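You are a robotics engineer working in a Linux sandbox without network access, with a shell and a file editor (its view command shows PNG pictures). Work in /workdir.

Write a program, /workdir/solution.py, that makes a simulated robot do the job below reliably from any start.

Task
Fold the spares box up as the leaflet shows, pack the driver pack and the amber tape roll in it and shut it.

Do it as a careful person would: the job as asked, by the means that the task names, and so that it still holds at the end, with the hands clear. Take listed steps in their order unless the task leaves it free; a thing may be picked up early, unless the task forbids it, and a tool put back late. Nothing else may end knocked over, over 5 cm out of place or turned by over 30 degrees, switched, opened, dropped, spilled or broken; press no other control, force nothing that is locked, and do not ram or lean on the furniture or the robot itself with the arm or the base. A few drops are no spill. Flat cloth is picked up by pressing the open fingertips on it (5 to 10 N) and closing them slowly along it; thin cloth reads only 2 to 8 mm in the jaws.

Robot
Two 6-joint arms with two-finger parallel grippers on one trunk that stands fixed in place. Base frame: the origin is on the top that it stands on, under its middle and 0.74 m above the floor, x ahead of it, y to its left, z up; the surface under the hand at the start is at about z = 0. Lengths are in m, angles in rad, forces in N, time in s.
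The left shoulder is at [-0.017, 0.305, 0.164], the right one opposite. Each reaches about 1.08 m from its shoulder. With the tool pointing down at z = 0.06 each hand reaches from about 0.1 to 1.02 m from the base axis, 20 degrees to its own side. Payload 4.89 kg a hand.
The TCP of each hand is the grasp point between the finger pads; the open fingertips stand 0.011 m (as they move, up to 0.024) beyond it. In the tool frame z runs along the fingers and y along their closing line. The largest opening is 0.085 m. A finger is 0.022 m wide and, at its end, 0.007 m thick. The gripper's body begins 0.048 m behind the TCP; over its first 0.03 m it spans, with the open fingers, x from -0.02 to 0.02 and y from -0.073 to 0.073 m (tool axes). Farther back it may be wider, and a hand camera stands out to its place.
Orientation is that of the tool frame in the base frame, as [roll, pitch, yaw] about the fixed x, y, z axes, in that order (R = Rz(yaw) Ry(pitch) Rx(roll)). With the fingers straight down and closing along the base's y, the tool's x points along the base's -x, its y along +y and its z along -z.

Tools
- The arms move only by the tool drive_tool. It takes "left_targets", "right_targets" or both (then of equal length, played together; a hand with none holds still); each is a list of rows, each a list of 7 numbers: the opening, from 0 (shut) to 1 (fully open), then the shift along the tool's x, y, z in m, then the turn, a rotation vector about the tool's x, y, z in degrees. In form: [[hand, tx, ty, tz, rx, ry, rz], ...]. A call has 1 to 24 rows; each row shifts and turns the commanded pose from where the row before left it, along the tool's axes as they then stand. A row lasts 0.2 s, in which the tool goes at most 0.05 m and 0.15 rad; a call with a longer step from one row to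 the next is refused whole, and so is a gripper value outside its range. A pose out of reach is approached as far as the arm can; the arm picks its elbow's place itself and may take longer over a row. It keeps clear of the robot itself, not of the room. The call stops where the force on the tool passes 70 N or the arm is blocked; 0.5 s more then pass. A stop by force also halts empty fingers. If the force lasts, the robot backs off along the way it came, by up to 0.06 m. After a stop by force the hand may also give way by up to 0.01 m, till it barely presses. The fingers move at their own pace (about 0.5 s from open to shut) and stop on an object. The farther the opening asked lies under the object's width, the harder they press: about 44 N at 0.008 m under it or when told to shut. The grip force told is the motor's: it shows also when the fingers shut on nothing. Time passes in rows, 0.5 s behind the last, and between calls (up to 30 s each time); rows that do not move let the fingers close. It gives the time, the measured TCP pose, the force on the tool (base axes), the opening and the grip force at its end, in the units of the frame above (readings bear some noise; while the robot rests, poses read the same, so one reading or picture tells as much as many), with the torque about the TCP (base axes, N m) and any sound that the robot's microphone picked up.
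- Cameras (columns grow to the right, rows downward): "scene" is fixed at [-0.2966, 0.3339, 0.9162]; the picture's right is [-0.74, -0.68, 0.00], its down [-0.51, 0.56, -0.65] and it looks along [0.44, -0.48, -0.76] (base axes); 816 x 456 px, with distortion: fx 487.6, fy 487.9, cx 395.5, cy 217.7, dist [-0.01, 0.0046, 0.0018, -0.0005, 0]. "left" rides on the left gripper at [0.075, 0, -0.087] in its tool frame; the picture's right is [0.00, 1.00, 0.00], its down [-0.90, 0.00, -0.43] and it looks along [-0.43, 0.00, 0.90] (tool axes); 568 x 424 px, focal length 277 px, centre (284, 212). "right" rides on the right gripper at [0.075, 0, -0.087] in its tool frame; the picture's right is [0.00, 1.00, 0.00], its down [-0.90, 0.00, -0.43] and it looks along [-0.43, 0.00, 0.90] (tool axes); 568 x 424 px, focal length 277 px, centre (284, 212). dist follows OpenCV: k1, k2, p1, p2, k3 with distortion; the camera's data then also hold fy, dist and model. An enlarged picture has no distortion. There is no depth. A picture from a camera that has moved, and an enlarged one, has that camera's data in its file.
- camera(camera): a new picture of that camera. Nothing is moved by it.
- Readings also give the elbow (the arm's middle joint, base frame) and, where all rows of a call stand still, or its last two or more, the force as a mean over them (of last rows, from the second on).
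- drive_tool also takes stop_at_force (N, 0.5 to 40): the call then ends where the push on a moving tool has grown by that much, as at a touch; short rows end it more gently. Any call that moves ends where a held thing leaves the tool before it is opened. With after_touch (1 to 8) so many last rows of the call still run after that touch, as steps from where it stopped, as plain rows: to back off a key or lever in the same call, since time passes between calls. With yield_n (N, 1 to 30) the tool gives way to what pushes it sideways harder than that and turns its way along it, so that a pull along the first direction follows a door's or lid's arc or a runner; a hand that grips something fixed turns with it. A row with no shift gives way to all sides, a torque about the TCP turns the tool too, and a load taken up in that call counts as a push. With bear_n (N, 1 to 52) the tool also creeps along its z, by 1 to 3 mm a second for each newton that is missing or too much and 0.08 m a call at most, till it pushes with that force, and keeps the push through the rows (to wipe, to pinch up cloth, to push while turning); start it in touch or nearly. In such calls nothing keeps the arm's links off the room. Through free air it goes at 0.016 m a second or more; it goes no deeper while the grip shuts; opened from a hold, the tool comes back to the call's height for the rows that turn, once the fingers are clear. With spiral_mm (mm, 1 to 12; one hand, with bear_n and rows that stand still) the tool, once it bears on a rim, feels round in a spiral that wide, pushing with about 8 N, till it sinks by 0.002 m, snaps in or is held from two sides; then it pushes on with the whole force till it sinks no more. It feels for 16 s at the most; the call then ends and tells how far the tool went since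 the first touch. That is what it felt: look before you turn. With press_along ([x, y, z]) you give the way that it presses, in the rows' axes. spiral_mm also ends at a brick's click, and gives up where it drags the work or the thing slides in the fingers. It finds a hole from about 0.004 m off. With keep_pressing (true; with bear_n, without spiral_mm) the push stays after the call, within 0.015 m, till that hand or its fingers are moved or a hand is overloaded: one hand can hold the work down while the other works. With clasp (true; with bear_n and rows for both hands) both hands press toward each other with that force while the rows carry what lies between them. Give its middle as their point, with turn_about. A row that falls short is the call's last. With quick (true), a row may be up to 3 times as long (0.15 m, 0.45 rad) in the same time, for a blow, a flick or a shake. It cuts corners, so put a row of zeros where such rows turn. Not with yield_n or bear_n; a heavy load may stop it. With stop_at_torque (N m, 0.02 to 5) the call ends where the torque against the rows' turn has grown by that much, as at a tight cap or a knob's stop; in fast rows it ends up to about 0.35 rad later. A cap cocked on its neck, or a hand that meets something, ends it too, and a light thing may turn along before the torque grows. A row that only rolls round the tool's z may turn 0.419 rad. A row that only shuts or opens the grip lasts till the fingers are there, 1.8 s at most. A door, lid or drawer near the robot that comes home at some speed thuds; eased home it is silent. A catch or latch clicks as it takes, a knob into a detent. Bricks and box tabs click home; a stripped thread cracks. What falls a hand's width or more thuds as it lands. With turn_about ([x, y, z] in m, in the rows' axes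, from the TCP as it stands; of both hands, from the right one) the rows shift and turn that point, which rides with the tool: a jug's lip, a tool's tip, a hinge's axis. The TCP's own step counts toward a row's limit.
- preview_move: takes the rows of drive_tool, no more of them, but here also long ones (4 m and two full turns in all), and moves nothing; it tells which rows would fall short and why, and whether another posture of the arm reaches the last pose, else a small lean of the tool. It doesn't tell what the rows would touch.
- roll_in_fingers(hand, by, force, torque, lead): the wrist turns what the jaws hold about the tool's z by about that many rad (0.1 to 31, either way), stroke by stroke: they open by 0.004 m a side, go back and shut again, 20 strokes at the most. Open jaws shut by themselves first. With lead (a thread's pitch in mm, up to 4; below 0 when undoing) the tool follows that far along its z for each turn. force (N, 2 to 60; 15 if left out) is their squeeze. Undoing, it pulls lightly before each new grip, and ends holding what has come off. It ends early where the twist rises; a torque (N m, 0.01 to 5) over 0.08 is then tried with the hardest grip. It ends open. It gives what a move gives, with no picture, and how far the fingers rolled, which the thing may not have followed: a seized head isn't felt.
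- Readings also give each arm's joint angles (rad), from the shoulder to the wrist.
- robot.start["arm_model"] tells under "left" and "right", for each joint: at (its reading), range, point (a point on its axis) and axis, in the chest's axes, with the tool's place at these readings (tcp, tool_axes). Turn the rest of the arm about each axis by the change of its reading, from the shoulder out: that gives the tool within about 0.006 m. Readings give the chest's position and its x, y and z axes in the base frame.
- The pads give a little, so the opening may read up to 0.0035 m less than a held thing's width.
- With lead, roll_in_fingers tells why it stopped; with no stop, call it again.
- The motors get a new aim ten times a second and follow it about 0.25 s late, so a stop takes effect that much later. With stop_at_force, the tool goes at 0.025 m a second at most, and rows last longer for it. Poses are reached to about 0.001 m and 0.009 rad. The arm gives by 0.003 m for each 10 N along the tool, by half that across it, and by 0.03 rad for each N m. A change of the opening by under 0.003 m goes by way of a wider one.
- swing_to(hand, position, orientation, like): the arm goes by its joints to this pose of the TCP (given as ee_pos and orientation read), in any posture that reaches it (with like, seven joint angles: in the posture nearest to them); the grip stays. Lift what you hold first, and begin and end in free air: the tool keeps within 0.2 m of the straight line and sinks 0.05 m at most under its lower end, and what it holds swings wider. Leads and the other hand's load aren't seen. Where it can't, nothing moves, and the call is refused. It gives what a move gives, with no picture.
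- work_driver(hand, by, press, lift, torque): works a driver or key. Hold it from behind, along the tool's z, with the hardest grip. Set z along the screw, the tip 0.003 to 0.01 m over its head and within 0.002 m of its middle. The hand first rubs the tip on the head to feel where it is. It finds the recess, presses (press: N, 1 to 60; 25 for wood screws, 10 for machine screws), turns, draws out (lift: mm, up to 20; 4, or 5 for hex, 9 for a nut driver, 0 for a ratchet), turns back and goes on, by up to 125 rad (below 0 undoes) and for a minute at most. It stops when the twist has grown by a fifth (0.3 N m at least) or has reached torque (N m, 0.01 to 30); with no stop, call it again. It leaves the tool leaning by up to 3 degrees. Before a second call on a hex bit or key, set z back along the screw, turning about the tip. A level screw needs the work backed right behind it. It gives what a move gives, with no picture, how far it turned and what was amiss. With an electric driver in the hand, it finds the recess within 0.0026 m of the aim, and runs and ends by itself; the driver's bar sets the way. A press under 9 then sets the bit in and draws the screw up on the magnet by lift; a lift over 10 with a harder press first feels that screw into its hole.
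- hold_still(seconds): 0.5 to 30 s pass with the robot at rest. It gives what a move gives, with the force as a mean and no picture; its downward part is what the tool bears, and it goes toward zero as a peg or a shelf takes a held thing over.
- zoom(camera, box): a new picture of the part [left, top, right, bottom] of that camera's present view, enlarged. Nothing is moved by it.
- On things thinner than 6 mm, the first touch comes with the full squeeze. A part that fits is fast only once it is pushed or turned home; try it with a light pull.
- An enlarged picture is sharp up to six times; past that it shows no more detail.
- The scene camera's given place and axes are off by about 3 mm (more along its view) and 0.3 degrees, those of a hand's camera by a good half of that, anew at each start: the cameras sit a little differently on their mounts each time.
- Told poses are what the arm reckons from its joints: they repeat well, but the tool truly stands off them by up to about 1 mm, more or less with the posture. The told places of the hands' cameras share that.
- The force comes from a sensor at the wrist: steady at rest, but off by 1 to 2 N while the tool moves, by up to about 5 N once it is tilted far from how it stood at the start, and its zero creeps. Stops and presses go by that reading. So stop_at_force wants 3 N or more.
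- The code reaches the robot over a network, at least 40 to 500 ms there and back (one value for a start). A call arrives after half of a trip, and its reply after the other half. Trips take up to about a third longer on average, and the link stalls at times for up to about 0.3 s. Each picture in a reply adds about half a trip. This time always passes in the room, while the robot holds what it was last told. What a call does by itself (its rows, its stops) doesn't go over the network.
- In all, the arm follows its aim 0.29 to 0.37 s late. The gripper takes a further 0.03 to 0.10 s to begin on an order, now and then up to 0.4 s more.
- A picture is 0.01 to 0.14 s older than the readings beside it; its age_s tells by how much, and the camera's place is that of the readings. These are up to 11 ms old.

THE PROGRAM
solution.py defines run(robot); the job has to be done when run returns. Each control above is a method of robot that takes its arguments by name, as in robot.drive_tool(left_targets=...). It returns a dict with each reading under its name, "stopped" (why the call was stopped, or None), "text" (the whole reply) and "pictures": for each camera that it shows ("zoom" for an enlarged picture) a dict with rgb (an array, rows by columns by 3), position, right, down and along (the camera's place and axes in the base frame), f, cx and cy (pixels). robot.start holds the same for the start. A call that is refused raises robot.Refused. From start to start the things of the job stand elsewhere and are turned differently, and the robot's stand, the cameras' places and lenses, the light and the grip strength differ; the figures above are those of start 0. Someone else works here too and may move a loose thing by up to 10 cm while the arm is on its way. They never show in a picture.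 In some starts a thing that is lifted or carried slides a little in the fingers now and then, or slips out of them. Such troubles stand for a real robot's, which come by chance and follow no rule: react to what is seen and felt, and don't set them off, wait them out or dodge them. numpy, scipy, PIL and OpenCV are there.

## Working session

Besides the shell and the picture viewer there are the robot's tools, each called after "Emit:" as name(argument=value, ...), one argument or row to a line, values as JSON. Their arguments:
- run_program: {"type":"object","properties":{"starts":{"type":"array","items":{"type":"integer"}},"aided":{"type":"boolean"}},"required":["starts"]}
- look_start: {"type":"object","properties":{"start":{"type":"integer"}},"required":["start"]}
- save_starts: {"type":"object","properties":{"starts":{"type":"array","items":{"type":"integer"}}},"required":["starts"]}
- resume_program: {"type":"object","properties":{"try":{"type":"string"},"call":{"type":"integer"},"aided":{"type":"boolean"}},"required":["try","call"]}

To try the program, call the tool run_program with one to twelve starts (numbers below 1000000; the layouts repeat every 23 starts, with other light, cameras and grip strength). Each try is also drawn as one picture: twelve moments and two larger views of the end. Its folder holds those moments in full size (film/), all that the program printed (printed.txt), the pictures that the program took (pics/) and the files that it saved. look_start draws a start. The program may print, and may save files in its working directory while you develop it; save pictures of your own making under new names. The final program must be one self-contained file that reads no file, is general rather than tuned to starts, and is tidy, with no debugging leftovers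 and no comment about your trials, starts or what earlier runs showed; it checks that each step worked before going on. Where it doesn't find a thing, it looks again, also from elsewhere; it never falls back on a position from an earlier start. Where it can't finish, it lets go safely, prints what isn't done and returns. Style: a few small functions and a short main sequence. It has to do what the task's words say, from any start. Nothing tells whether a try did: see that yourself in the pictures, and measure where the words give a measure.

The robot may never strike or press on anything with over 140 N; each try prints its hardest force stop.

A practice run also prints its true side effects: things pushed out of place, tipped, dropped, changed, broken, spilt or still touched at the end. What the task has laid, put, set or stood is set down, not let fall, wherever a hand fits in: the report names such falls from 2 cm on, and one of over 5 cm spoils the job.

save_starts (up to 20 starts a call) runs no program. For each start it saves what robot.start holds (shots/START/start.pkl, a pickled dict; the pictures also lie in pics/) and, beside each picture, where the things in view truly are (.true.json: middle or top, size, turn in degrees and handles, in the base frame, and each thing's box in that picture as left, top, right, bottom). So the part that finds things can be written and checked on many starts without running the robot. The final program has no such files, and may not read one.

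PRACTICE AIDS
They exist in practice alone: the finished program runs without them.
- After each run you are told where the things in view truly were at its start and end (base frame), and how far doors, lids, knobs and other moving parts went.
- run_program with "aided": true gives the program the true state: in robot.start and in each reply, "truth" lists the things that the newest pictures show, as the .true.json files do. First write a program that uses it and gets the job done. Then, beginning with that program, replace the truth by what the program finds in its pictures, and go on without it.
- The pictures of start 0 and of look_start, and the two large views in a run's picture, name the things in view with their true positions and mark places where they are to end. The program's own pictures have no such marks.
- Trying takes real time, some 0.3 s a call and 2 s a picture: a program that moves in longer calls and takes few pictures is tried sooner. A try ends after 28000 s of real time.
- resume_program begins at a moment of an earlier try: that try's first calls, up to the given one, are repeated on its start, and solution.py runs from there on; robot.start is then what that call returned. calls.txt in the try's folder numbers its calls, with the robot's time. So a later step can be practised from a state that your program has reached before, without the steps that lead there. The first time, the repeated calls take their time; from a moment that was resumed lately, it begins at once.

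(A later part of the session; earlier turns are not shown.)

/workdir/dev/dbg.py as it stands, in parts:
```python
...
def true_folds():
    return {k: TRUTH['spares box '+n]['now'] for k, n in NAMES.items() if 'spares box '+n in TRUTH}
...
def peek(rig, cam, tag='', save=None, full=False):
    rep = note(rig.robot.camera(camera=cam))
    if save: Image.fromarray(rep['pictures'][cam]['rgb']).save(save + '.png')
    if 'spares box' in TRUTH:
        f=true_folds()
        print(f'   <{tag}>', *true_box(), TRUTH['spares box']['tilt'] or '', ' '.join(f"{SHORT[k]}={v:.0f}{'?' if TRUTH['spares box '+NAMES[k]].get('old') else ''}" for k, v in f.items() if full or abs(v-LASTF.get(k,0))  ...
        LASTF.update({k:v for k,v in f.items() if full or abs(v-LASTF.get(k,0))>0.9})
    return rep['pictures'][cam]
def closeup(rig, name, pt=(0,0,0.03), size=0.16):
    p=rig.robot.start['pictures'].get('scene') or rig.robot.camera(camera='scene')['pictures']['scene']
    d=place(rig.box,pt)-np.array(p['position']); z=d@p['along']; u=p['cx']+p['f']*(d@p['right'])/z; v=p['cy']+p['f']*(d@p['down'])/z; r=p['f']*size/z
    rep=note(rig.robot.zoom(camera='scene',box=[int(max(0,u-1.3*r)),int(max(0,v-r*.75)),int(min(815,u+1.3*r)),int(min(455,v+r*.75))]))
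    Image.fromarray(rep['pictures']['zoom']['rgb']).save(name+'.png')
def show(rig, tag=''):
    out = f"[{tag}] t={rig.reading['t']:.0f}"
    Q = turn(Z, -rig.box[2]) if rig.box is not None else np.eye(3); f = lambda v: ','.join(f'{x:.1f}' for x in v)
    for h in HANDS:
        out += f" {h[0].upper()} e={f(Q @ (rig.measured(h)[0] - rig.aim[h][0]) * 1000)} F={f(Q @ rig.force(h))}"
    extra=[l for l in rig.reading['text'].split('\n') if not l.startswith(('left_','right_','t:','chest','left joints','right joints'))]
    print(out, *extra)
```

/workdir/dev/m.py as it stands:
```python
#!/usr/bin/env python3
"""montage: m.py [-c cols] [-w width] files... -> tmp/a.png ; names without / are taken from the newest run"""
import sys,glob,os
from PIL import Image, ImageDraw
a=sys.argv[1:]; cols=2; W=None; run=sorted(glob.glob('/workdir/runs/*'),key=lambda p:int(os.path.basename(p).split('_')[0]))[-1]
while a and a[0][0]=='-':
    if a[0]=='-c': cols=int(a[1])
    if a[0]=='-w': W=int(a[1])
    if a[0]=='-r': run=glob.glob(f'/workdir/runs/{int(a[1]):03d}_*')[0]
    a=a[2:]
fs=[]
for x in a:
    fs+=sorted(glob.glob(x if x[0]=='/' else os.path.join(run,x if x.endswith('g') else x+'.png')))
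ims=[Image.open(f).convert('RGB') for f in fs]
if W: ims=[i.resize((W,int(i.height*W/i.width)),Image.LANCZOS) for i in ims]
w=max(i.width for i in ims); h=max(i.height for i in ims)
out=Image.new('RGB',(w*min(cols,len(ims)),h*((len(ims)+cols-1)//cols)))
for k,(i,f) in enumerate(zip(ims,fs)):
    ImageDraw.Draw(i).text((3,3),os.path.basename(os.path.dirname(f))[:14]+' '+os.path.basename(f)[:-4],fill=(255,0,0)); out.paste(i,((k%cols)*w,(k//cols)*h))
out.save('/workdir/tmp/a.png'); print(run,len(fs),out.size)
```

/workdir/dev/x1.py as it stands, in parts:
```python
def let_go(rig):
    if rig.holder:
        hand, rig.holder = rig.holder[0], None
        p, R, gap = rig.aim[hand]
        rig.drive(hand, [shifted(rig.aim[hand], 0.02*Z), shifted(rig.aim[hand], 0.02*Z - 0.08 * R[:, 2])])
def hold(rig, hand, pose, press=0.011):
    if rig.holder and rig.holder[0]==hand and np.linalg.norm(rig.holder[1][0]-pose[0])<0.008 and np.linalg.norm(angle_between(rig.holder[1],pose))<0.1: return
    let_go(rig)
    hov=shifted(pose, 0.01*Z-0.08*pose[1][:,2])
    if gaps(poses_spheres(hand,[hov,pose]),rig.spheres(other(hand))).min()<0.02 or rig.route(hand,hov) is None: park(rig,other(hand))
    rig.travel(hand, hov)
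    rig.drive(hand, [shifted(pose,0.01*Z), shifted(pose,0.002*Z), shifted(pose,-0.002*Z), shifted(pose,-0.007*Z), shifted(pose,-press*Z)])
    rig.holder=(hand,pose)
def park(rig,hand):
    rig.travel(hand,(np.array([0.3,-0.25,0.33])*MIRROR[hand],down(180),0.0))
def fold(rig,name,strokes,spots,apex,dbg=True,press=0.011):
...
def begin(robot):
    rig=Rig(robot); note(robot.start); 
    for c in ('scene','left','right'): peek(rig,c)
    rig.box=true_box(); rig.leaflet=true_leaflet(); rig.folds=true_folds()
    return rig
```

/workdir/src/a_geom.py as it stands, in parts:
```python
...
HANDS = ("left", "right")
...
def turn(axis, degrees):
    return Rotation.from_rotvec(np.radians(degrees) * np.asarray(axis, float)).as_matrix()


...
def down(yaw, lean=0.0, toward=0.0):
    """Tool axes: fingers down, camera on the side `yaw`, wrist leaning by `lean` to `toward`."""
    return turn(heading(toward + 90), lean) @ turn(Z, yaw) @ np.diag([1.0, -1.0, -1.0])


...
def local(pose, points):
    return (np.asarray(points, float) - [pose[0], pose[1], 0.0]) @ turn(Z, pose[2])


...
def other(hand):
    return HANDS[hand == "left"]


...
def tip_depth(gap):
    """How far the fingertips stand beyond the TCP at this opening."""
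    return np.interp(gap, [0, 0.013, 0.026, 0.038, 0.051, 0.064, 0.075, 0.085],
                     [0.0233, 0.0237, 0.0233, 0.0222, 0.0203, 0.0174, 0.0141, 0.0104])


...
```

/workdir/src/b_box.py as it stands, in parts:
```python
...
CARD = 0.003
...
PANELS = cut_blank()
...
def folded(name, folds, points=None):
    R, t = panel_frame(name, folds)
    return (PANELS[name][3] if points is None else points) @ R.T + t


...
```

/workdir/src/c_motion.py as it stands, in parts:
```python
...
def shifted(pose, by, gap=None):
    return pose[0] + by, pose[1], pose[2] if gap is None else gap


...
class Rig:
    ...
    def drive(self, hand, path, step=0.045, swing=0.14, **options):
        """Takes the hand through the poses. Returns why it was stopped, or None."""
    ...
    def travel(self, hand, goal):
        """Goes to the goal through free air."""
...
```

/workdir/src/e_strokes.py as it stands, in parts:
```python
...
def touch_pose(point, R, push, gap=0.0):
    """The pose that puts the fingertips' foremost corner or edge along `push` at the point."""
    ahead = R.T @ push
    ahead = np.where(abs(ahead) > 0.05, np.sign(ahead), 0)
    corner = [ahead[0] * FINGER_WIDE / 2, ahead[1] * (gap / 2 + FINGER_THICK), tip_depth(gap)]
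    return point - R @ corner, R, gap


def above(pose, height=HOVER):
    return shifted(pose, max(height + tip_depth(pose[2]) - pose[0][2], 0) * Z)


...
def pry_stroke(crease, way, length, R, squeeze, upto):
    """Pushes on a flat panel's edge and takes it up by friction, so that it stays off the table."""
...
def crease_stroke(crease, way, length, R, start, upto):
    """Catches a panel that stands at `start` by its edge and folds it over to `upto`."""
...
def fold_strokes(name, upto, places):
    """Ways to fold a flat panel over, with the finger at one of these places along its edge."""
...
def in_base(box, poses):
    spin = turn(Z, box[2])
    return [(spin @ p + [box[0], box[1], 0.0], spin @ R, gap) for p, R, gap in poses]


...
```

View /workdir/tmp/a.png

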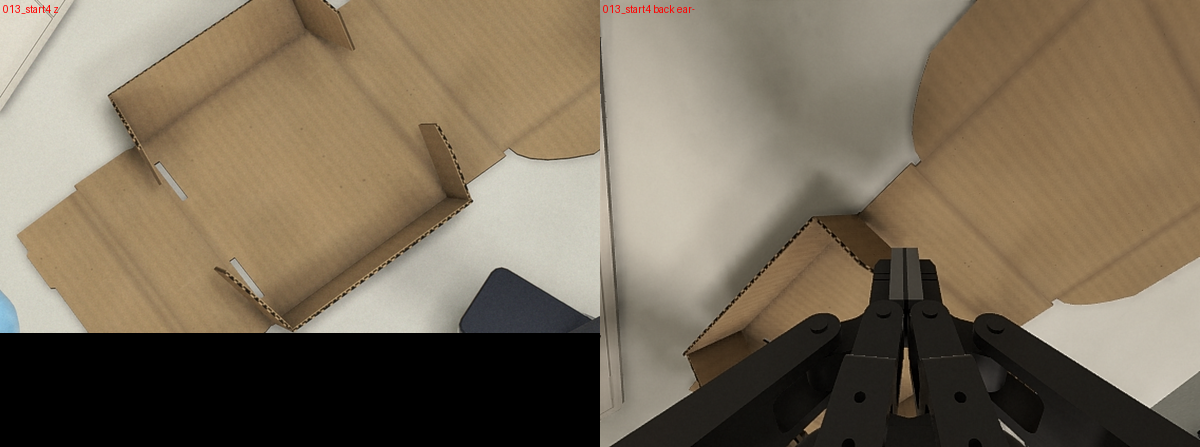

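```bash
cd /workdir; cat > dev/e7.py <<'E'
def on_inner(front, over, radius, lift=CARD/2):
    folds={'front':front,'rim':over/2,'inner':over/2}
    return folded('inner',folds,PANELS['inner'][1]-radius*Y-lift*Z)
def run(robot):
    rig=begin(robot)
    R=down(0); 
    def finger(point,gap,edge):  # leading finger: its inner face lies `edge` behind the point
        return point+(-edge-gap/2)*Y+tip_depth(gap)*Z,R,gap
    out=finger(on_inner(0,0,0.055,0.0008),0,0.007)
    pry=[finger(on_inner(a,b,0.044,0.0008),0,0.007) for a,b in ((0,0),(0,0),(4,5),(8,10),(12,15),(16,20),(24,25),(32,30))]
    st=[([above(out),shifted(out,0.008*Z)],0.04),([out,out]+pry[:2],0.005),(pry[2:4],0.005),(pry[4:],0.005),([shifted(out,0.06*Z)],0.012),([shifted(out,0.005*Z-0.006*Y)],0.03)]
    st+=[([finger(on_inner(a,b,0.046)-0.013*Z,0,0.012) for a,b in L],0.012) for L in ([(10,5),(20,15),(35,20),(50,20)],[(65,20),(80,20),(90,15)])]
    st+=[([finger(on_inner(90,b,0.035),0,0.008) for b in (35,55)],0.01),([finger(on_inner(90,b,0.033),0.0,0.007) for b in (70,85)],0.01)]
    def jaw(b,r,slack):
        p=on_inner(90,b,r); return finger(p,p[1]+0.0832+slack,0)
    st+=[([jaw(90,0.028,0.015),jaw(90,0.028,0.015),jaw(105,0.028,0.015),jaw(120,0.028,0.012)],0.01),([jaw(125,0.028,0.002),jaw(140,0.028,0.001)],0.01),([jaw(155,0.03,0),jaw(165,0.03,0)],0.01),([jaw(178,0.03,0)],0.01)]
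    st+=[([shifted(st[-1][0][-1],0*Z,0.0)]*3,0.01),([shifted(st[-1][0][-1],0*Z,0.04)]*2,0.01),([shifted(st[-1][0][-1],0.08*Z,0.04)],0.03)]
    hold(rig,'right',in_base(rig.box,[touch_pose(np.array([0,0.11,CARD]),down(90,22,90),-Z)])[0],0.008)
    rig.travel('left',in_base(rig.box,st[0][0])[0])
    for i,(leg,step) in enumerate(st):
        rig.drive('left',in_base(rig.box,leg),step); show(rig,i); peek(rig,'left',save=f'l{i:02d}')
        if i>=6: closeup(rig,f'z{i:02d}',(0,-0.06,0.04),0.12)
    let_go(rig)
    for h in HANDS: park(rig,h)
    closeup(rig,'z'); peek(rig,'left',full=True)
E
dev/b x1 e7
```

```text
(no output)
```

Emit:
resume_program(
  try="013_start4",
  call=67,
  aided=true,
)

```text
start 4: the program crashed; ended at 114 s after 3 calls; force stops 0; side effects: none; picture: runs/014_start4/film.png
truly, at the start (base frame, m): spares box middle [0.248, -0.04, 0.002], turned 160.0 degrees; spares box inside top [0.248, -0.042, 0.003], turned 160.0 degrees; amber tape roll middle [0.004, 0.179, 0.008], turned 50.0 degrees; box leaflet middle [0.564, -0.037, 0.133], turned -85.0 degrees; spares box left front ear middle [0.39, 0.022, 0.002], turned to -0.0 degrees (shut 90.0, open 0.0); spares box left side middle [0.354, -0.079, 0.002], turned to 0.0 degrees (shut 90.0, open 0.0); spares box left back ear middle [0.317, -0.179, 0.002], turned to 0.0 degrees (shut 90.0, open 0.0); spares box front wall middle [0.285, 0.06, 0.002], turned to -0.0 degrees (shut 90.0, open 0.0); spares box wall top middle [0.295, 0.087, 0.002], turned to -0.0 degrees (shut 90.0, open 0.0); spares box inner wall middle [0.305, 0.114, 0.002], turned to -0.0 degrees (shut 90.0, open 0.0); spares box left lid wing middle [0.271, -0.275, 0.002], turned to 0.0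 degrees (shut 90.0, open 0.0); spares box back wall middle [0.211, -0.141, 0.002], turned to -0.0 degrees (shut 90.0, open 0.0)
truly, at the end (base frame, m): spares box middle [0.252, -0.041, 0.002], turned 160.0 degrees; driver pack middle [0.224, 0.221, 0.009], turned 68.0 degrees; spares box inside top [0.251, -0.043, 0.003], turned 160.0 degrees; amber tape roll middle [0.004, 0.179, 0.008], turned 50.0 degrees; spares box left back ear middle [0.294, -0.144, 0.038], turned to 80.9 degrees (shut 90.0, open 0.0); spares box left lid wing middle [0.275, -0.275, 0.002], turned to 0.0 degrees (shut 90.0, open 0.0); spares box lid middle [0.181, -0.238, 0.002], turned to 0.1 degrees (shut 90.0, open 0.0); spares box inner wall middle [0.308, 0.114, 0.002], turned to -0.0 degrees (shut 90.0, open 0.0); spares box left side middle [0.345, -0.075, 0.024], turned to 59.9 degrees (shut 90.0, open 0.0); spares box back wall middle [0.215, -0.142, 0.002], turned to -0.1 degrees (shut 90.0, open 0.0); spares box right front ear middle [0.211, 0.064, 0.038], turned to 76.2 degrees (shut 90.0, open 0.0); spares box right back ear middle [0.153, -0.094, 0.038], turned to 79.0 degrees (shut 90.0, open 0.0); spares box wall top middle [0.298, 0.087, 0.002], turned to 0.8 degrees (shut 90.0, open 0.0); spares box lid flap middle [0.148, -0.329, 0.002], turned to 0.0 degrees (shut 90.0, open 0.0); spares box front wall middle [0.288, 0.06, 0.002], turned to 0.0 degrees (shut 90.0, open 0.0); spares box left front ear middle [0.349, 0.011, 0.038], turned to 81.9 degrees (shut 90.0, open 0.0)
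truly, parts that move: spares box left front ear turns from 90 (shut) to 0 (open) degrees: -0 at the start, -0 to 157.3 on the way, 81.9 at the end; spares box left side turns from 90 (shut) to 0 (open) degrees: 0 at the start, 0 to 133.9 on the way, 59.9 at the end; spares box left back ear turns from 90 (shut) to 0 (open) degrees: 0 at the start, -0.1 to 155.8 on the way, 80.9 at the end; spares box front wall turns from 90 (shut) to 0 (open) degrees: -0 at the start, -0.1 to 0.1 on the way, 0 at the end; spares box wall top turns from 90 (shut) to 0 (open) degrees: -0 at the start, -0 to 0.8 on the way, 0.8 at the end; spares box inner wall turns from 90 (shut) to 0 (open) degrees: -0 at the start, -0 to -0 on the way, -0 at the end; spares box left lid wing turns from 90 (shut) to 0 (open) degrees: 0 at the start, 0 to 0 on the way, 0 at the end; spares box back wall turns from 90 (shut) to 0 (open) degrees: -0 at the start, -0.3 to 0.2 on the way, -0.1 at the end
Traceback (most recent call last):
  File "solution.py", line 599, in run
    hold(rig,'right',in_base(rig.box,[touch_pose(np.array([0,0.11,CARD]),down(90,22,90),-Z)])[0],0.008)
    ~~~~^^^^^^^^^^^^^^^^^^^^^^^^^^^^^^^^^^^^^^^^^^^^^^^^^^^^^^^^^^^^^^^^^^^^^^^^^^^^^^^^^^^^^^^^^^^^^^^
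  File "solution.py", line 560, in hold
    if gaps(poses_spheres(hand,[hov,pose]),rig.spheres(other(hand))).min()<0.02 or rig.route(hand,hov) is None: park(rig,other(hand))
       ~~~~^^^^^^^^^^^^^^^^^^^^^^^^^^^^^^^^^^^^^^^^^^^^^^^^^^^^^^^^^
  File "solution.py", line 221, in gaps
    flat = spheres.reshape(-1, 4)
           ^^^^^^^^^^^^^^^
AttributeError: 'NoneType' object has no attribute 'reshape'
```

```bash
cd /workdir; dev/l; dev/m.py -c 4 -w 400 'l0[789]' 'l1*'
```

```text
## /workdir/runs/014_start4
   <> 0.252 -0.041 160.0  S-=60 FE-=82 FE+=76 BE-=81 BE+=79
   <> 0.252 -0.041 160.0  
   <> 0.252 -0.041 160.0  
Traceback (most recent call last):
  File "/workdir/dev/m.py", line 16, in <module>
    w=max(i.width for i in ims); h=max(i.height for i in ims)
ValueError: max() iterable argument is empty
```

```bash
cd /workdir; sed -i 's/down(90,22,90)/down(90)/' dev/e7.py; dev/b x1 e7
```

```text
(no output)
```

Emit:
resume_program(
  try="013_start4",
  call=67,
  aided=true,
)

```text
start 4: the program ran to its end; ended at 176 s after 68 calls; force stops 0; side effects: none; picture: runs/015_start4/film.png
truly, at the start (base frame, m): spares box middle [0.248, -0.04, 0.002], turned 160.0 degrees; spares box inside top [0.248, -0.042, 0.003], turned 160.0 degrees; amber tape roll middle [0.004, 0.179, 0.008], turned 50.0 degrees; box leaflet middle [0.564, -0.037, 0.133], turned -85.0 degrees; spares box left front ear middle [0.39, 0.022, 0.002], turned to -0.0 degrees (shut 90.0, open 0.0); spares box left side middle [0.354, -0.079, 0.002], turned to 0.0 degrees (shut 90.0, open 0.0); spares box left back ear middle [0.317, -0.179, 0.002], turned to 0.0 degrees (shut 90.0, open 0.0); spares box front wall middle [0.285, 0.06, 0.002],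 turned to -0.0 degrees (shut 90.0, open 0.0); spares box wall top middle [0.295, 0.087, 0.002], turned to -0.0 degrees (shut 90.0, open 0.0); spares box inner wall middle [0.305, 0.114, 0.002], turned to -0.0 degrees (shut 90.0, open 0.0); spares box left lid wing middle [0.271, -0.275, 0.002], turned to 0.0 degrees (shut 90.0, open 0.0); spares box back wall middle [0.211, -0.141, 0.002], turned to -0.0 degrees (shut 90.0, open 0.0)
truly, at the end (base frame, m): spares box middle [0.252, -0.041, 0.002], turned 160.0 degrees; driver pack middle [0.224, 0.221, 0.009], turned 68.0 degrees; spares box inside top [0.251, -0.042, 0.003], turned 160.0 degrees; amber tape roll middle [0.004, 0.179, 0.008], turned 50.0 degrees; spares box left back ear middle [0.294, -0.144, 0.038], turned to 80.8 degrees (shut 90.0, open 0.0); spares box left lid wing middle [0.276, -0.275, 0.002], turned to 0.0 degrees (shut 90.0, open 0.0); spares box lid middle [0.181, -0.238, 0.002], turned to -0.0 degrees (shut 90.0, open 0.0); spares box inner wall middle [0.308, 0.114, 0.002], turned to -0.8 degrees (shut 90.0, open 0.0); spares box left side middle [0.345, -0.074, 0.024], turned to 59.9 degrees (shut 90.0, open 0.0); spares box back wall middle [0.216, -0.142, 0.002], turned to 0.1 degrees (shut 90.0, open 0.0); spares box right front ear middle [0.211, 0.065, 0.038], turned to 76.1 degrees (shut 90.0, open 0.0); spares box right back ear middle [0.153, -0.094, 0.037], turned to 78.9 degrees (shut 90.0, open 0.0); spares box wall top middle [0.298, 0.087, 0.002], turned to -0.8 degrees (shut 90.0, open 0.0); spares box lid flap middle [0.148, -0.329, 0.002], turned to 0.0 degrees (shut 90.0, open 0.0); spares box front wall middle [0.288, 0.06, 0.002], turned to 0.5 degrees (shut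 90.0, open 0.0); spares box left front ear middle [0.35, 0.012, 0.039], turned to 81.8 degrees (shut 90.0, open 0.0)
truly, parts that move: spares box left front ear turns from 90 (shut) to 0 (open) degrees: -0 at the start, -0 to 81.9 on the way, 81.8 at the end; spares box left side turns from 90 (shut) to 0 (open) degrees: 0 at the start, 0 to 59.9 on the way, 59.9 at the end; spares box left back ear turns from 90 (shut) to 0 (open) degrees: 0 at the start, 0 to 80.9 on the way, 80.8 at the end; spares box front wall turns from 90 (shut) to 0 (open) degrees: -0 at the start, -0 to 5.3 on the way, 0.5 at the end; spares box wall top turns from 90 (shut) to 0 (open) degrees: -0 at the start, -0.9 to 7.9 on the way, -0.8 at the end; spares box inner wall turns from 90 (shut) to 0 (open) degrees: -0 at the start, -0.9 to 7.4 on the way, -0.8 at the end; spares box left lid wing turns from 90 (shut) to 0 (open) degrees: 0 at the start, 0 to 0 on the way, 0 at the end; spares box back wall turns from 90 (shut) to 0 (open) degrees: -0 at the start, -0.1 to 0.2 on the way, 0.1 at the end
```

```bash
cd /workdir; dev/l; dev/m.py -c 4 -w 400 'l0[6789]' 'l1*' z
```

```text
## /workdir/runs/015_start4
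   <> 0.252 -0.041 160.0  S-=60 FE-=82 FE+=76 BE-=81 BE+=79
   <> 0.252 -0.041 160.0  
   <> 0.252 -0.041 160.0  
[0] t=123 L e=-0.0,-0.3,0.7 F=-0.2,-0.2,-0.5 R e=0.1,0.4,7.5 F=3.1,5.1,22.2
   <> 0.252 -0.041 160.0  
[1] t=126 L e=-0.0,-2.5,0.6 F=-1.2,-11.2,0.0 R e=0.1,0.4,7.5 F=2.7,5.5,22.7
   <> 0.252 -0.041 160.0  
[2] t=128 L e=0.0,-1.7,0.6 F=-0.7,-8.5,0.7 R e=0.0,0.5,7.5 F=2.3,5.6,22.4
   <> 0.252 -0.041 160.0  FR=5 RIM=8 IN=7
[3] t=132 L e=-0.4,0.1,0.6 F=-0.4,-0.4,-0.5 R e=-0.0,0.3,7.5 F=2.4,5.6,22.5
   <> 0.252 -0.041 160.0  FR=0 RIM=-1 IN=-1
[4] t=134 L e=0.2,0.1,0.6 F=-0.3,0.3,0.2 R e=-0.0,0.3,7.5 F=2.4,5.7,22.6
   <> 0.252 -0.041 160.0  
[5] t=136 L e=0.2,0.3,0.4 F=-0.3,-0.3,-0.2 R e=-0.0,0.3,7.5 F=2.8,5.4,22.8
   <> 0.252 -0.041 160.0  
[6] t=139 L e=-0.0,1.2,0.6 F=-0.2,-0.9,-0.1 R e=-0.1,0.3,7.5 F=2.3,5.4,22.1
   <> 0.252 -0.041 160.0  
[7] t=142 L e=-0.2,0.2,1.0 F=-0.1,-0.7,0.0 R e=-0.1,0.2,7.5 F=2.3,5.9,22.4
   <> 0.252 -0.041 160.0  
[8] t=145 L e=0.4,0.8,0.8 F=-0.3,-0.5,0.2 R e=-0.1,0.2,7.5 F=2.7,5.2,22.4
   <> 0.252 -0.041 160.0  S+=61
[9] t=148 L e=-0.5,0.2,0.6 F=-0.6,-0.4,0.4 R e=-0.2,0.2,7.5 F=2.6,5.5,22.9
   <> 0.252 -0.041 160.0  
[10] t=151 L e=-0.2,0.5,1.4 F=-0.3,0.1,0.1 R e=-0.2,0.2,7.5 F=2.4,5.3,22.4
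   <> 0.252 -0.041 160.0  
[11] t=154 L e=-0.7,0.3,0.8 F=0.0,-0.1,0.1 R e=-0.2,0.1,7.5 F=1.9,5.0,22.3
   <> 0.252 -0.041 160.0  
[12] t=156 L e=-0.3,0.8,1.3 F=-0.3,-0.2,-0.3 R e=-0.2,0.1,7.5 F=2.2,4.8,22.4
   <> 0.252 -0.041 160.0  
[13] t=158 L e=-0.7,0.3,1.0 F=-0.4,0.2,0.0 R e=-0.3,0.0,7.5 F=1.9,4.7,22.3
   <> 0.252 -0.041 160.0  
[14] t=161 L e=-0.5,0.3,1.0 F=-0.5,-0.2,0.0 R e=-0.3,0.0,7.5 F=2.2,4.8,22.2
   <> 0.252 -0.041 160.0  
[15] t=163 L e=-0.6,0.4,1.0 F=-0.3,-0.2,0.2 R e=-0.3,0.0,7.5 F=2.3,4.4,22.0
   <> 0.252 -0.041 160.0  
[16] t=166 L e=0.0,-0.1,1.7 F=-0.0,-0.8,-0.4 R e=-0.2,-0.0,7.5 F=1.9,4.7,22.2
   <> 0.252 -0.041 160.0  
   <> 0.252 -0.041 160.0  S-=60 S+=61? FE-=82 FE+=76 BE-=81 BE+=79 FR=0 RIM=-1 IN=-1 BK=0 LID=-0 W-=0 W+=0? FL=0
/workdir/runs/015_start4 12 (1600, 894)
```

```bash
cd /workdir; python3 - <<'E'
s=open('dev/e7.py').read()
a=s.index("    pry=["); b=s.index("    st+=[([finger(on_inner(90,b,0.035)")
s=s[:a]+"""    st=pry_stroke(np.array([0,-0.137,CARD/2]),-Y,0.0505,R,0.006,60)+[([shifted(out,0.003*Z-0.006*Y)],0.03)]
    st+=[([finger(on_inner(a,b,0.046)-0.013*Z,0,0.011) for a,b in L],0.012) for L in ([(0,20),(15,28),(35,30)],[(50,30),(65,30),(80,30),(90,25)])]
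"""+s[b:]
s=s.replace("for b in (35,55)","for b in (40,55)").replace("if i>=6: closeup","if i==5 and true_folds()['front']<50: return\n        if i>=6: closeup")
open('dev/e7.py','w').write(s)
s=open('dev/dbg.py').read()
s=s.replace("def show(rig, tag=''):","def show(rig, tag='', hands=HANDS):").replace("    for h in HANDS:\n        out +=","    for h in hands:\n        out +=")
open('dev/dbg.py','w').write(s)
E
sed -i "s/show(rig,i); peek(rig,'left'/show(rig,i,['left']); peek(rig,'left'/" dev/e7.py; dev/b x1 e7
```

```text
(no output)
```

Emit:
resume_program(
  try="013_start4",
  call=67,
  aided=true,
)

```text
start 4: the program ran to its end; ended at 170 s after 60 calls; force stops 4, the hardest at 89 N; side effects: none; picture: runs/016_start4/film.png
truly, at the start (base frame, m): spares box middle [0.248, -0.04, 0.002], turned 160.0 degrees; spares box inside top [0.248, -0.042, 0.003], turned 160.0 degrees; amber tape roll middle [0.004, 0.179, 0.008], turned 50.0 degrees; box leaflet middle [0.564, -0.037, 0.133], turned -85.0 degrees; spares box left front ear middle [0.39, 0.022, 0.002], turned to -0.0 degrees (shut 90.0, open 0.0); spares box left side middle [0.354, -0.079, 0.002], turned to 0.0 degrees (shut 90.0, open 0.0); spares box left back ear middle [0.317, -0.179, 0.002], turned to 0.0 degrees (shut 90.0, open 0.0); spares box front wall middle [0.285, 0.06, 0.002], turned to -0.0 degrees (shut 90.0, open 0.0); spares box wall top middle [0.295, 0.087, 0.002], turned to -0.0 degrees (shut 90.0, open 0.0); spares box inner wall middle [0.305, 0.114, 0.002], turned to -0.0 degrees (shut 90.0, open 0.0); spares box left lid wing middle [0.271, -0.275, 0.002], turned to 0.0 degrees (shut 90.0, open 0.0); spares box back wall middle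 [0.211, -0.141, 0.002], turned to -0.0 degrees (shut 90.0, open 0.0)
truly, at the end (base frame, m): spares box middle [0.244, -0.074, 0.002], turned 160.0 degrees; driver pack middle [0.224, 0.221, 0.009], turned 68.0 degrees; spares box inside top [0.243, -0.076, 0.003], turned 160.0 degrees; amber tape roll middle [0.004, 0.179, 0.008], turned 50.0 degrees; spares box left back ear middle [0.281, -0.176, 0.035], turned to 80.4 degrees (shut 90.0, open 0.0); spares box left lid wing middle [0.268, -0.309, 0.002], turned to 0.1 degrees (shut 90.0, open 0.0); spares box inner wall middle [0.28, 0.028, 0.076], turned to 27.2 degrees (shut 90.0, open 0.0); spares box left side middle [0.334, -0.106, 0.026], turned to 69.1 degrees (shut 90.0, open 0.0); spares box back wall middle [0.208, -0.175, 0.002], turned to 0.0 degrees (shut 90.0, open 0.0); spares box right back ear middle [0.15, -0.13, 0.035], turned to 78.5 degrees (shut 90.0, open 0.0); spares box lid middle [0.174, -0.272, 0.002], turned to -0.0 degrees (shut 90.0, open 0.0); spares box wall top middle [0.281, 0.029, 0.048], turned to 10.5 degrees (shut 90.0, open 0.0); spares box left front ear middle [0.336, -0.02, 0.036], turned to 81.9 degrees (shut 90.0, open 0.0); spares box right front ear middle [0.207, 0.027, 0.036], turned to 80.0 degrees (shut 90.0, open 0.0); spares box lid flap middle [0.141, -0.363, 0.002], turned to 0.0 degrees (shut 90.0, open 0.0); spares box front wall middle [0.276, 0.015, 0.023], turned to 58.3 degrees (shut 90.0, open 0.0)
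truly, parts that move: spares box left front ear turns from 90 (shut) to 0 (open) degrees: -0 at the start, -0 to 141.9 on the way, 81.9 at the end; spares box left side turns from 90 (shut) to 0 (open) degrees: 0 at the start, 0 to 71.9 on the way, 69.1 at the end; spares box left back ear turns from 90 (shut) to 0 (open) degrees: 0 at the start, 0 to 80.9 on the way, 80.4 at the end; spares box front wall turns from 90 (shut) to 0 (open) degrees: -0 at the start, -0.1 to 103 on the way, 58.3 at the end; spares box wall top turns from 90 (shut) to 0 (open) degrees: -0 at the start, -0 to 24.9 on the way, 10.5 at the end; spares box inner wall turns from 90 (shut) to 0 (open) degrees: -0 at the start, -0 to 50.8 on the way, 27.2 at the end; spares box left lid wing turns from 90 (shut) to 0 (open) degrees: 0 at the start, 0 to 0.1 on the way, 0.1 at the end; spares box back wall turns from 90 (shut) to 0 (open) degrees: -0 at the start, -0.1 to 3.5 on the way, 0 at the end
```

```bash
cd /workdir; dev/l; dev/m.py -c 4 -w 400 'l0[56789]' 'l1[024]' 'z0[89]' z14 z
```

```text
## /workdir/runs/016_start4
   <> 0.252 -0.041 160.0  S-=60 FE-=82 FE+=76 BE-=81 BE+=79
   <> 0.252 -0.041 160.0  
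   <> 0.252 -0.041 160.0  
[0] t=123 L e=-0.2,0.2,0.7 F=-0.1,-0.3,-0.5
   <> 0.252 -0.041 160.0  
[1] t=128 L e=0.1,-3.0,4.0 F=0.2,-10.8,9.6
   <> 0.252 -0.042 160.0  RIM=16 IN=43
[2] t=130 L e=0.1,0.0,0.3 F=-0.1,-0.3,-0.4
   <> 0.252 -0.042 160.0  RIM=3 IN=17
[3] t=132 L e=0.5,0.2,0.3 F=-0.1,-0.5,0.3
   <> 0.252 -0.041 160.0  
[4] t=135 L e=0.2,-0.4,1.0 F=0.7,-3.8,0.6
   <> 0.252 -0.042 160.0 4 S+=61 FR=14 RIM=17 IN=43 BK=4
[5] t=138 L e=-0.1,0.2,0.5 F=-0.8,-2.3,0.3
   <> 0.252 -0.041 160.0 1 FE-=87 FE+=87 FR=80 RIM=13 IN=37 BK=1
[6] t=140 L e=0.1,-0.1,1.5 F=-1.6,-1.8,2.5
   <> 0.252 -0.041 160.0  FE-=103 FE+=102 FR=92 BK=0
[7] t=142 L e=-0.6,0.7,5.2 F=0.4,0.9,10.0
   <> 0.252 -0.041 160.0  S-=66 S+=67 FE-=122 FE+=122 FR=100 RIM=16 IN=46
[8] t=146 L e=-1.2,4.4,16.0 F=5.9,7.2,36.8
   <> 0.252 -0.041 160.0  S-=69 S+=70 FE-=137 FE+=137 FR=103 RIM=20 IN=51
[9] t=148 L e=-2.2,5.8,23.4 F=8.3,9.8,57.3
   <> 0.254 -0.038 160.0  S-=72 S+=72 FE-=141 FE+=141 RIM=24
[10] t=150 L e=0.0,0.0,0.0 F=0.8,-2.8,10.3 stops so far: 1, the hardest at 79 N stopped in row 2 (left hand): the force on the tool passed its limit at 79 N (the readings are from after the stop); the commanded pose is now the measured one
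   <> 0.254 -0.041 160.0  FE-=130 FE+=133 FR=100 IN=48
[11] t=153 L e=0.0,0.0,0.0 F=0.0,0.2,10.9 stops so far: 2, the hardest at 89 N stopped in row 5 (left hand): the force on the tool passed its limit at 89 N (the readings are from after the stop); the commanded pose is now the measured one
   <> 0.257 -0.037 160.0  S-=70 FE-=125 FE+=130 RIM=22 IN=47
[12] t=155 L e=0.0,0.0,0.0 F=-1.0,0.1,7.6 stops so far: 3, the hardest at 89 N stopped in row 5 (left hand): the force on the tool passed its limit at 87 N (the readings are from after the stop); the commanded pose is now the measured one
   <> 0.257 -0.04 160.0  FE-=115 FE+=115 FR=97 IN=44
[13] t=158 L e=0.0,0.0,0.0 F=-0.4,-0.0,7.7 stops so far: 4, the hardest at 89 N stopped in row 6 (left hand): the force on the tool passed its limit at 82 N (the readings are from after the stop); the commanded pose is now the measured one
   <> 0.252 -0.058 160.0  S-=71 FE-=110 FE+=110 FR=96 RIM=19 IN=42
[14] t=160 L e=1.0,-1.0,-3.0 F=-0.5,-0.5,0.0 stops so far: 4, the hardest at 89 N
   <> 0.246 -0.068 161.0  S-=69 S+=69 FE-=83 FE+=83 FR=74 RIM=11 IN=29
   <> 0.244 -0.074 160.0  S-=69 S+=69? FE-=82 FE+=80 BE-=80 BE+=78 FR=58 RIM=10 IN=27 BK=0 LID=-0 W-=0 W+=0? FL=0
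/workdir/runs/016_start4 12 (1600, 894)
```

View /workdir/tmp/a.png

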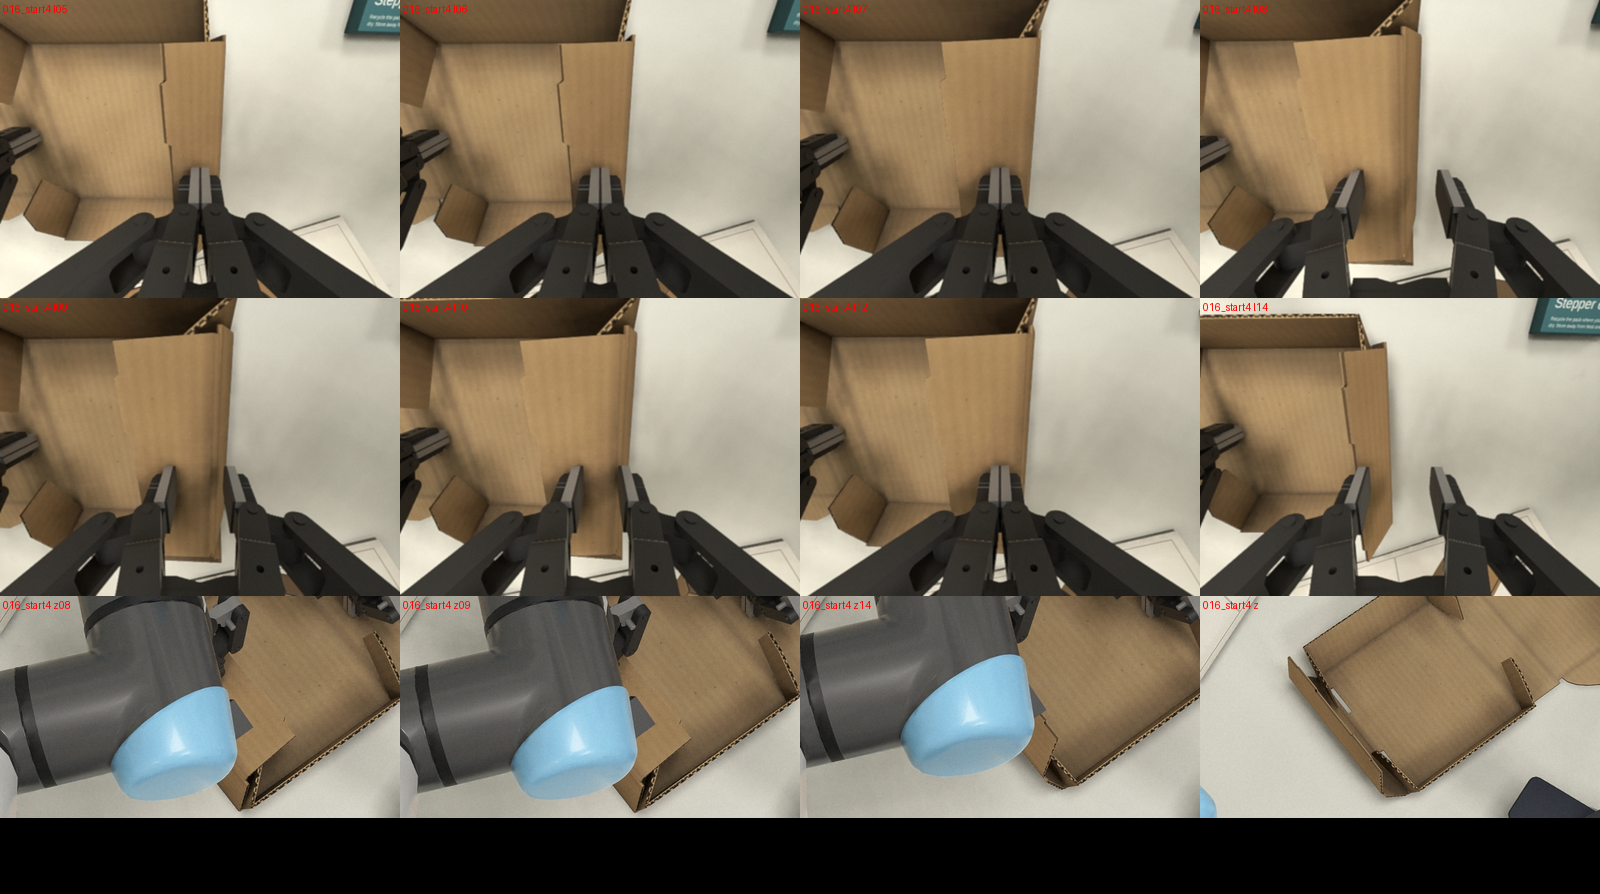

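```bash
cd /workdir; cat > dev/e8.py <<'E'
def run(robot):
    rig=begin(robot)
    for h in HANDS: rig.drive(h,[above(rig.aim[h],0.35)])
    for h in HANDS: park(rig,h)
    fold(rig,'side-',fold_strokes('side-',138,(-0.02,0.02)),[(0.055,0)],{'side-':138})
    hand=other(rig.holder[0]); R=turn(Z,-rig.box[2])@rig.aim[hand][1]; y=local(rig.box,rig.aim[hand][0])[1]
    _,c,w,_=PANELS['side-']
    for up,wait in ((138,0),(138,0),(138,25),(148,0),(156,0),(164,0),(172,0),(180,0),(95,0)):
        st=crease_stroke(c+y*Y,w,0.051,R,60,up)
        rig.drive(hand,in_base(rig.box,[above(st[0][0][0]),shifted(st[0][0][0],0.02*Z-0.008*w)]))
        rig.drive(hand,in_base(rig.box,st[1][0]+[st[1][0][-1]]),0.012)
        if wait: robot.hold_still(seconds=wait)
        show(rig,up,[hand]); peek(rig,hand,'apex')
        rig.drive(hand,in_base(rig.box,st[1][0][::-1]),0.03); peek(rig,hand,'rest')
    let_go(rig)
E
dev/b x1 e8
```

```text
(no output)
```

Emit:
run_program(
  starts=[4],
  aided=true,
)

```text
start 4: the program ran to its end; ended at 133 s after 66 calls; force stops 0; side effects: none; picture: runs/017_start4/film.png
truly, at the start (base frame, m): spares box middle [0.248, -0.04, 0.002], turned 160.0 degrees; spares box inside top [0.248, -0.042, 0.003], turned 160.0 degrees; amber tape roll middle [0.004, 0.179, 0.008], turned 50.0 degrees; box leaflet middle [0.564, -0.037, 0.133], turned -85.0 degrees; spares box left front ear middle [0.39, 0.022, 0.002], turned to -0.0 degrees (shut 90.0, open 0.0); spares box left side middle [0.354, -0.079, 0.002], turned to 0.0 degrees (shut 90.0, open 0.0); spares box left back ear middle [0.317, -0.179, 0.002], turned to 0.0 degrees (shut 90.0, open 0.0); spares box front wall middle [0.285, 0.06, 0.002], turned to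 -0.0 degrees (shut 90.0, open 0.0); spares box wall top middle [0.295, 0.087, 0.002], turned to -0.0 degrees (shut 90.0, open 0.0); spares box inner wall middle [0.305, 0.114, 0.002], turned to -0.0 degrees (shut 90.0, open 0.0); spares box left lid wing middle [0.271, -0.275, 0.002], turned to 0.0 degrees (shut 90.0, open 0.0); spares box back wall middle [0.211, -0.141, 0.002], turned to -0.0 degrees (shut 90.0, open 0.0)
truly, at the end (base frame, m): spares box middle [0.247, -0.041, 0.002], turned 160.0 degrees; amber tape roll middle [0.004, 0.179, 0.008], turned 50.0 degrees; spares box left side middle [0.327, -0.069, 0.027], turned to 94.1 degrees (shut 90.0, open 0.0); spares box left front ear middle [0.379, 0.018, 0.028], turned to -41.4 degrees (shut 90.0, open 0.0); spares box right side middle [0.142, -0.003, 0.002], turned to 0.1 degrees (shut 90.0, open 0.0); spares box left back ear middle [0.311, -0.17, 0.028], turned to -41.4 degrees (shut 90.0, open 0.0); spares box back wall middle [0.211, -0.142, 0.002], turned to 0.0 degrees (shut 90.0, open 0.0); spares box front wall middle [0.283, 0.06, 0.002], turned to 0.0 degrees (shut 90.0, open 0.0); spares box right front ear middle [0.178, 0.098, 0.002], turned to 0.0 degrees (shut 90.0, open 0.0); spares box wall top middle [0.293, 0.087, 0.002], turned to -0.0 degrees (shut 90.0, open 0.0); box leaflet middle [0.564, -0.037, 0.133], turned -85.0 degrees; spares box inner wall middle [0.303, 0.114, 0.002], turned to -0.0 degrees (shut 90.0, open 0.0); spares box right lid wing middle [0.08, -0.207, 0.002], turned to 0.0 degrees (shut 90.0, open 0.0); spares box lid middle [0.177, -0.238, 0.002], turned to -0.0 degrees (shut 90.0, open 0.0); spares box left lid wing middle [0.271, -0.275, 0.002], turned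 to -0.0 degrees (shut 90.0, open 0.0); spares box lid flap middle [0.144, -0.33, 0.002], turned to 0.0 degrees (shut 90.0, open 0.0)
truly, parts that move: spares box left front ear turns from 90 (shut) to 0 (open) degrees: -0 at the start, -78.9 to -0 on the way, -41.4 at the end; spares box left side turns from 90 (shut) to 0 (open) degrees: 0 at the start, 0 to 161.6 on the way, 94.1 at the end; spares box left back ear turns from 90 (shut) to 0 (open) degrees: 0 at the start, -78.8 to 0 on the way, -41.4 at the end; spares box front wall turns from 90 (shut) to 0 (open) degrees: -0 at the start, -0 to -0 on the way, 0 at the end; spares box wall top turns from 90 (shut) to 0 (open) degrees: -0 at the start, -0 to -0 on the way, -0 at the end; spares box inner wall turns from 90 (shut) to 0 (open) degrees: -0 at the start, -0 to -0 on the way, -0 at the end; spares box left lid wing turns from 90 (shut) to 0 (open) degrees: 0 at the start, 0 to 0 on the way, -0 at the end; spares box back wall turns from 90 (shut) to 0 (open) degrees: -0 at the start, -0 to 0.1 on the way, 0 at the end
```

```bash
cd /workdir; dev/l
```

```text
## /workdir/runs/017_start4
   <> 0.248 -0.04 160.0  
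   <> 0.248 -0.04 160.0  
   <> 0.248 -0.04 160.0  
## side- right 0.032 [0.0566 0.0016 0.0272] 0.1
[4] t=31 L e=0.7,0.6,9.0 F=7.9,-2.9,24.8 R e=-0.6,0.3,1.4 F=-2.5,0.4,3.7
   <apex> 0.247 -0.04 160.0  S-=134
   <rest> 0.247 -0.041 160.0  S-=69
[138] t=38 R e=-0.9,0.1,1.3 F=-3.9,-0.0,2.6
   <apex> 0.247 -0.041 160.0  S-=134
   <rest> 0.247 -0.041 160.0  S-=74
[138] t=46 R e=-1.2,0.1,1.7 F=-2.4,-1.3,2.7
   <apex> 0.247 -0.041 160.0  S-=134
   <rest> 0.247 -0.041 160.0  S-=76
[138] t=54 R e=-0.9,0.2,1.8 F=-2.9,0.2,2.0
   <apex> 0.247 -0.041 160.0  S-=134
   <rest> 0.247 -0.041 160.0  S-=80
[148] t=87 R e=-2.4,-0.2,4.0 F=-6.2,1.5,6.9
   <apex> 0.247 -0.041 160.0  S-=140 FE-=-11 BE-=-11
   <rest> 0.247 -0.041 160.0  S-=82 FE-=-1 BE-=-1
[156] t=95 R e=-3.0,-0.0,6.5 F=-6.5,2.1,13.0
   <apex> 0.247 -0.041 160.0  S-=145 FE-=-22 BE-=-22
   <rest> 0.247 -0.041 160.0  S-=84 FE-=-9 BE-=-9
[164] t=104 R e=-3.5,0.2,8.2 F=-6.7,4.1,18.2
   <apex> 0.247 -0.041 160.0  S-=151 FE-=-40 BE-=-40
   <rest> 0.247 -0.041 160.0  S-=87 FE-=-26 BE-=-26
[172] t=112 R e=-1.8,-0.2,7.0 F=-2.8,1.8,18.2
   <apex> 0.247 -0.041 160.0  S-=160 FE-=-76 BE-=-76
   <rest> 0.247 -0.041 160.0  S-=91 FE-=-37 BE-=-37
[180] t=122 R e=-2.4,0.0,11.7 F=-2.7,6.3,28.6
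   <apex> 0.247 -0.041 160.0  S-=162 FE-=-79 BE-=-79
   <rest> 0.248 -0.041 160.0  S-=94 FE-=-41 BE-=-42
[95] t=129 R e=-1.3,0.1,1.1 F=-1.2,0.1,0.0
   <apex> 0.248 -0.041 160.0  
   <rest> 0.248 -0.041 160.0  
```

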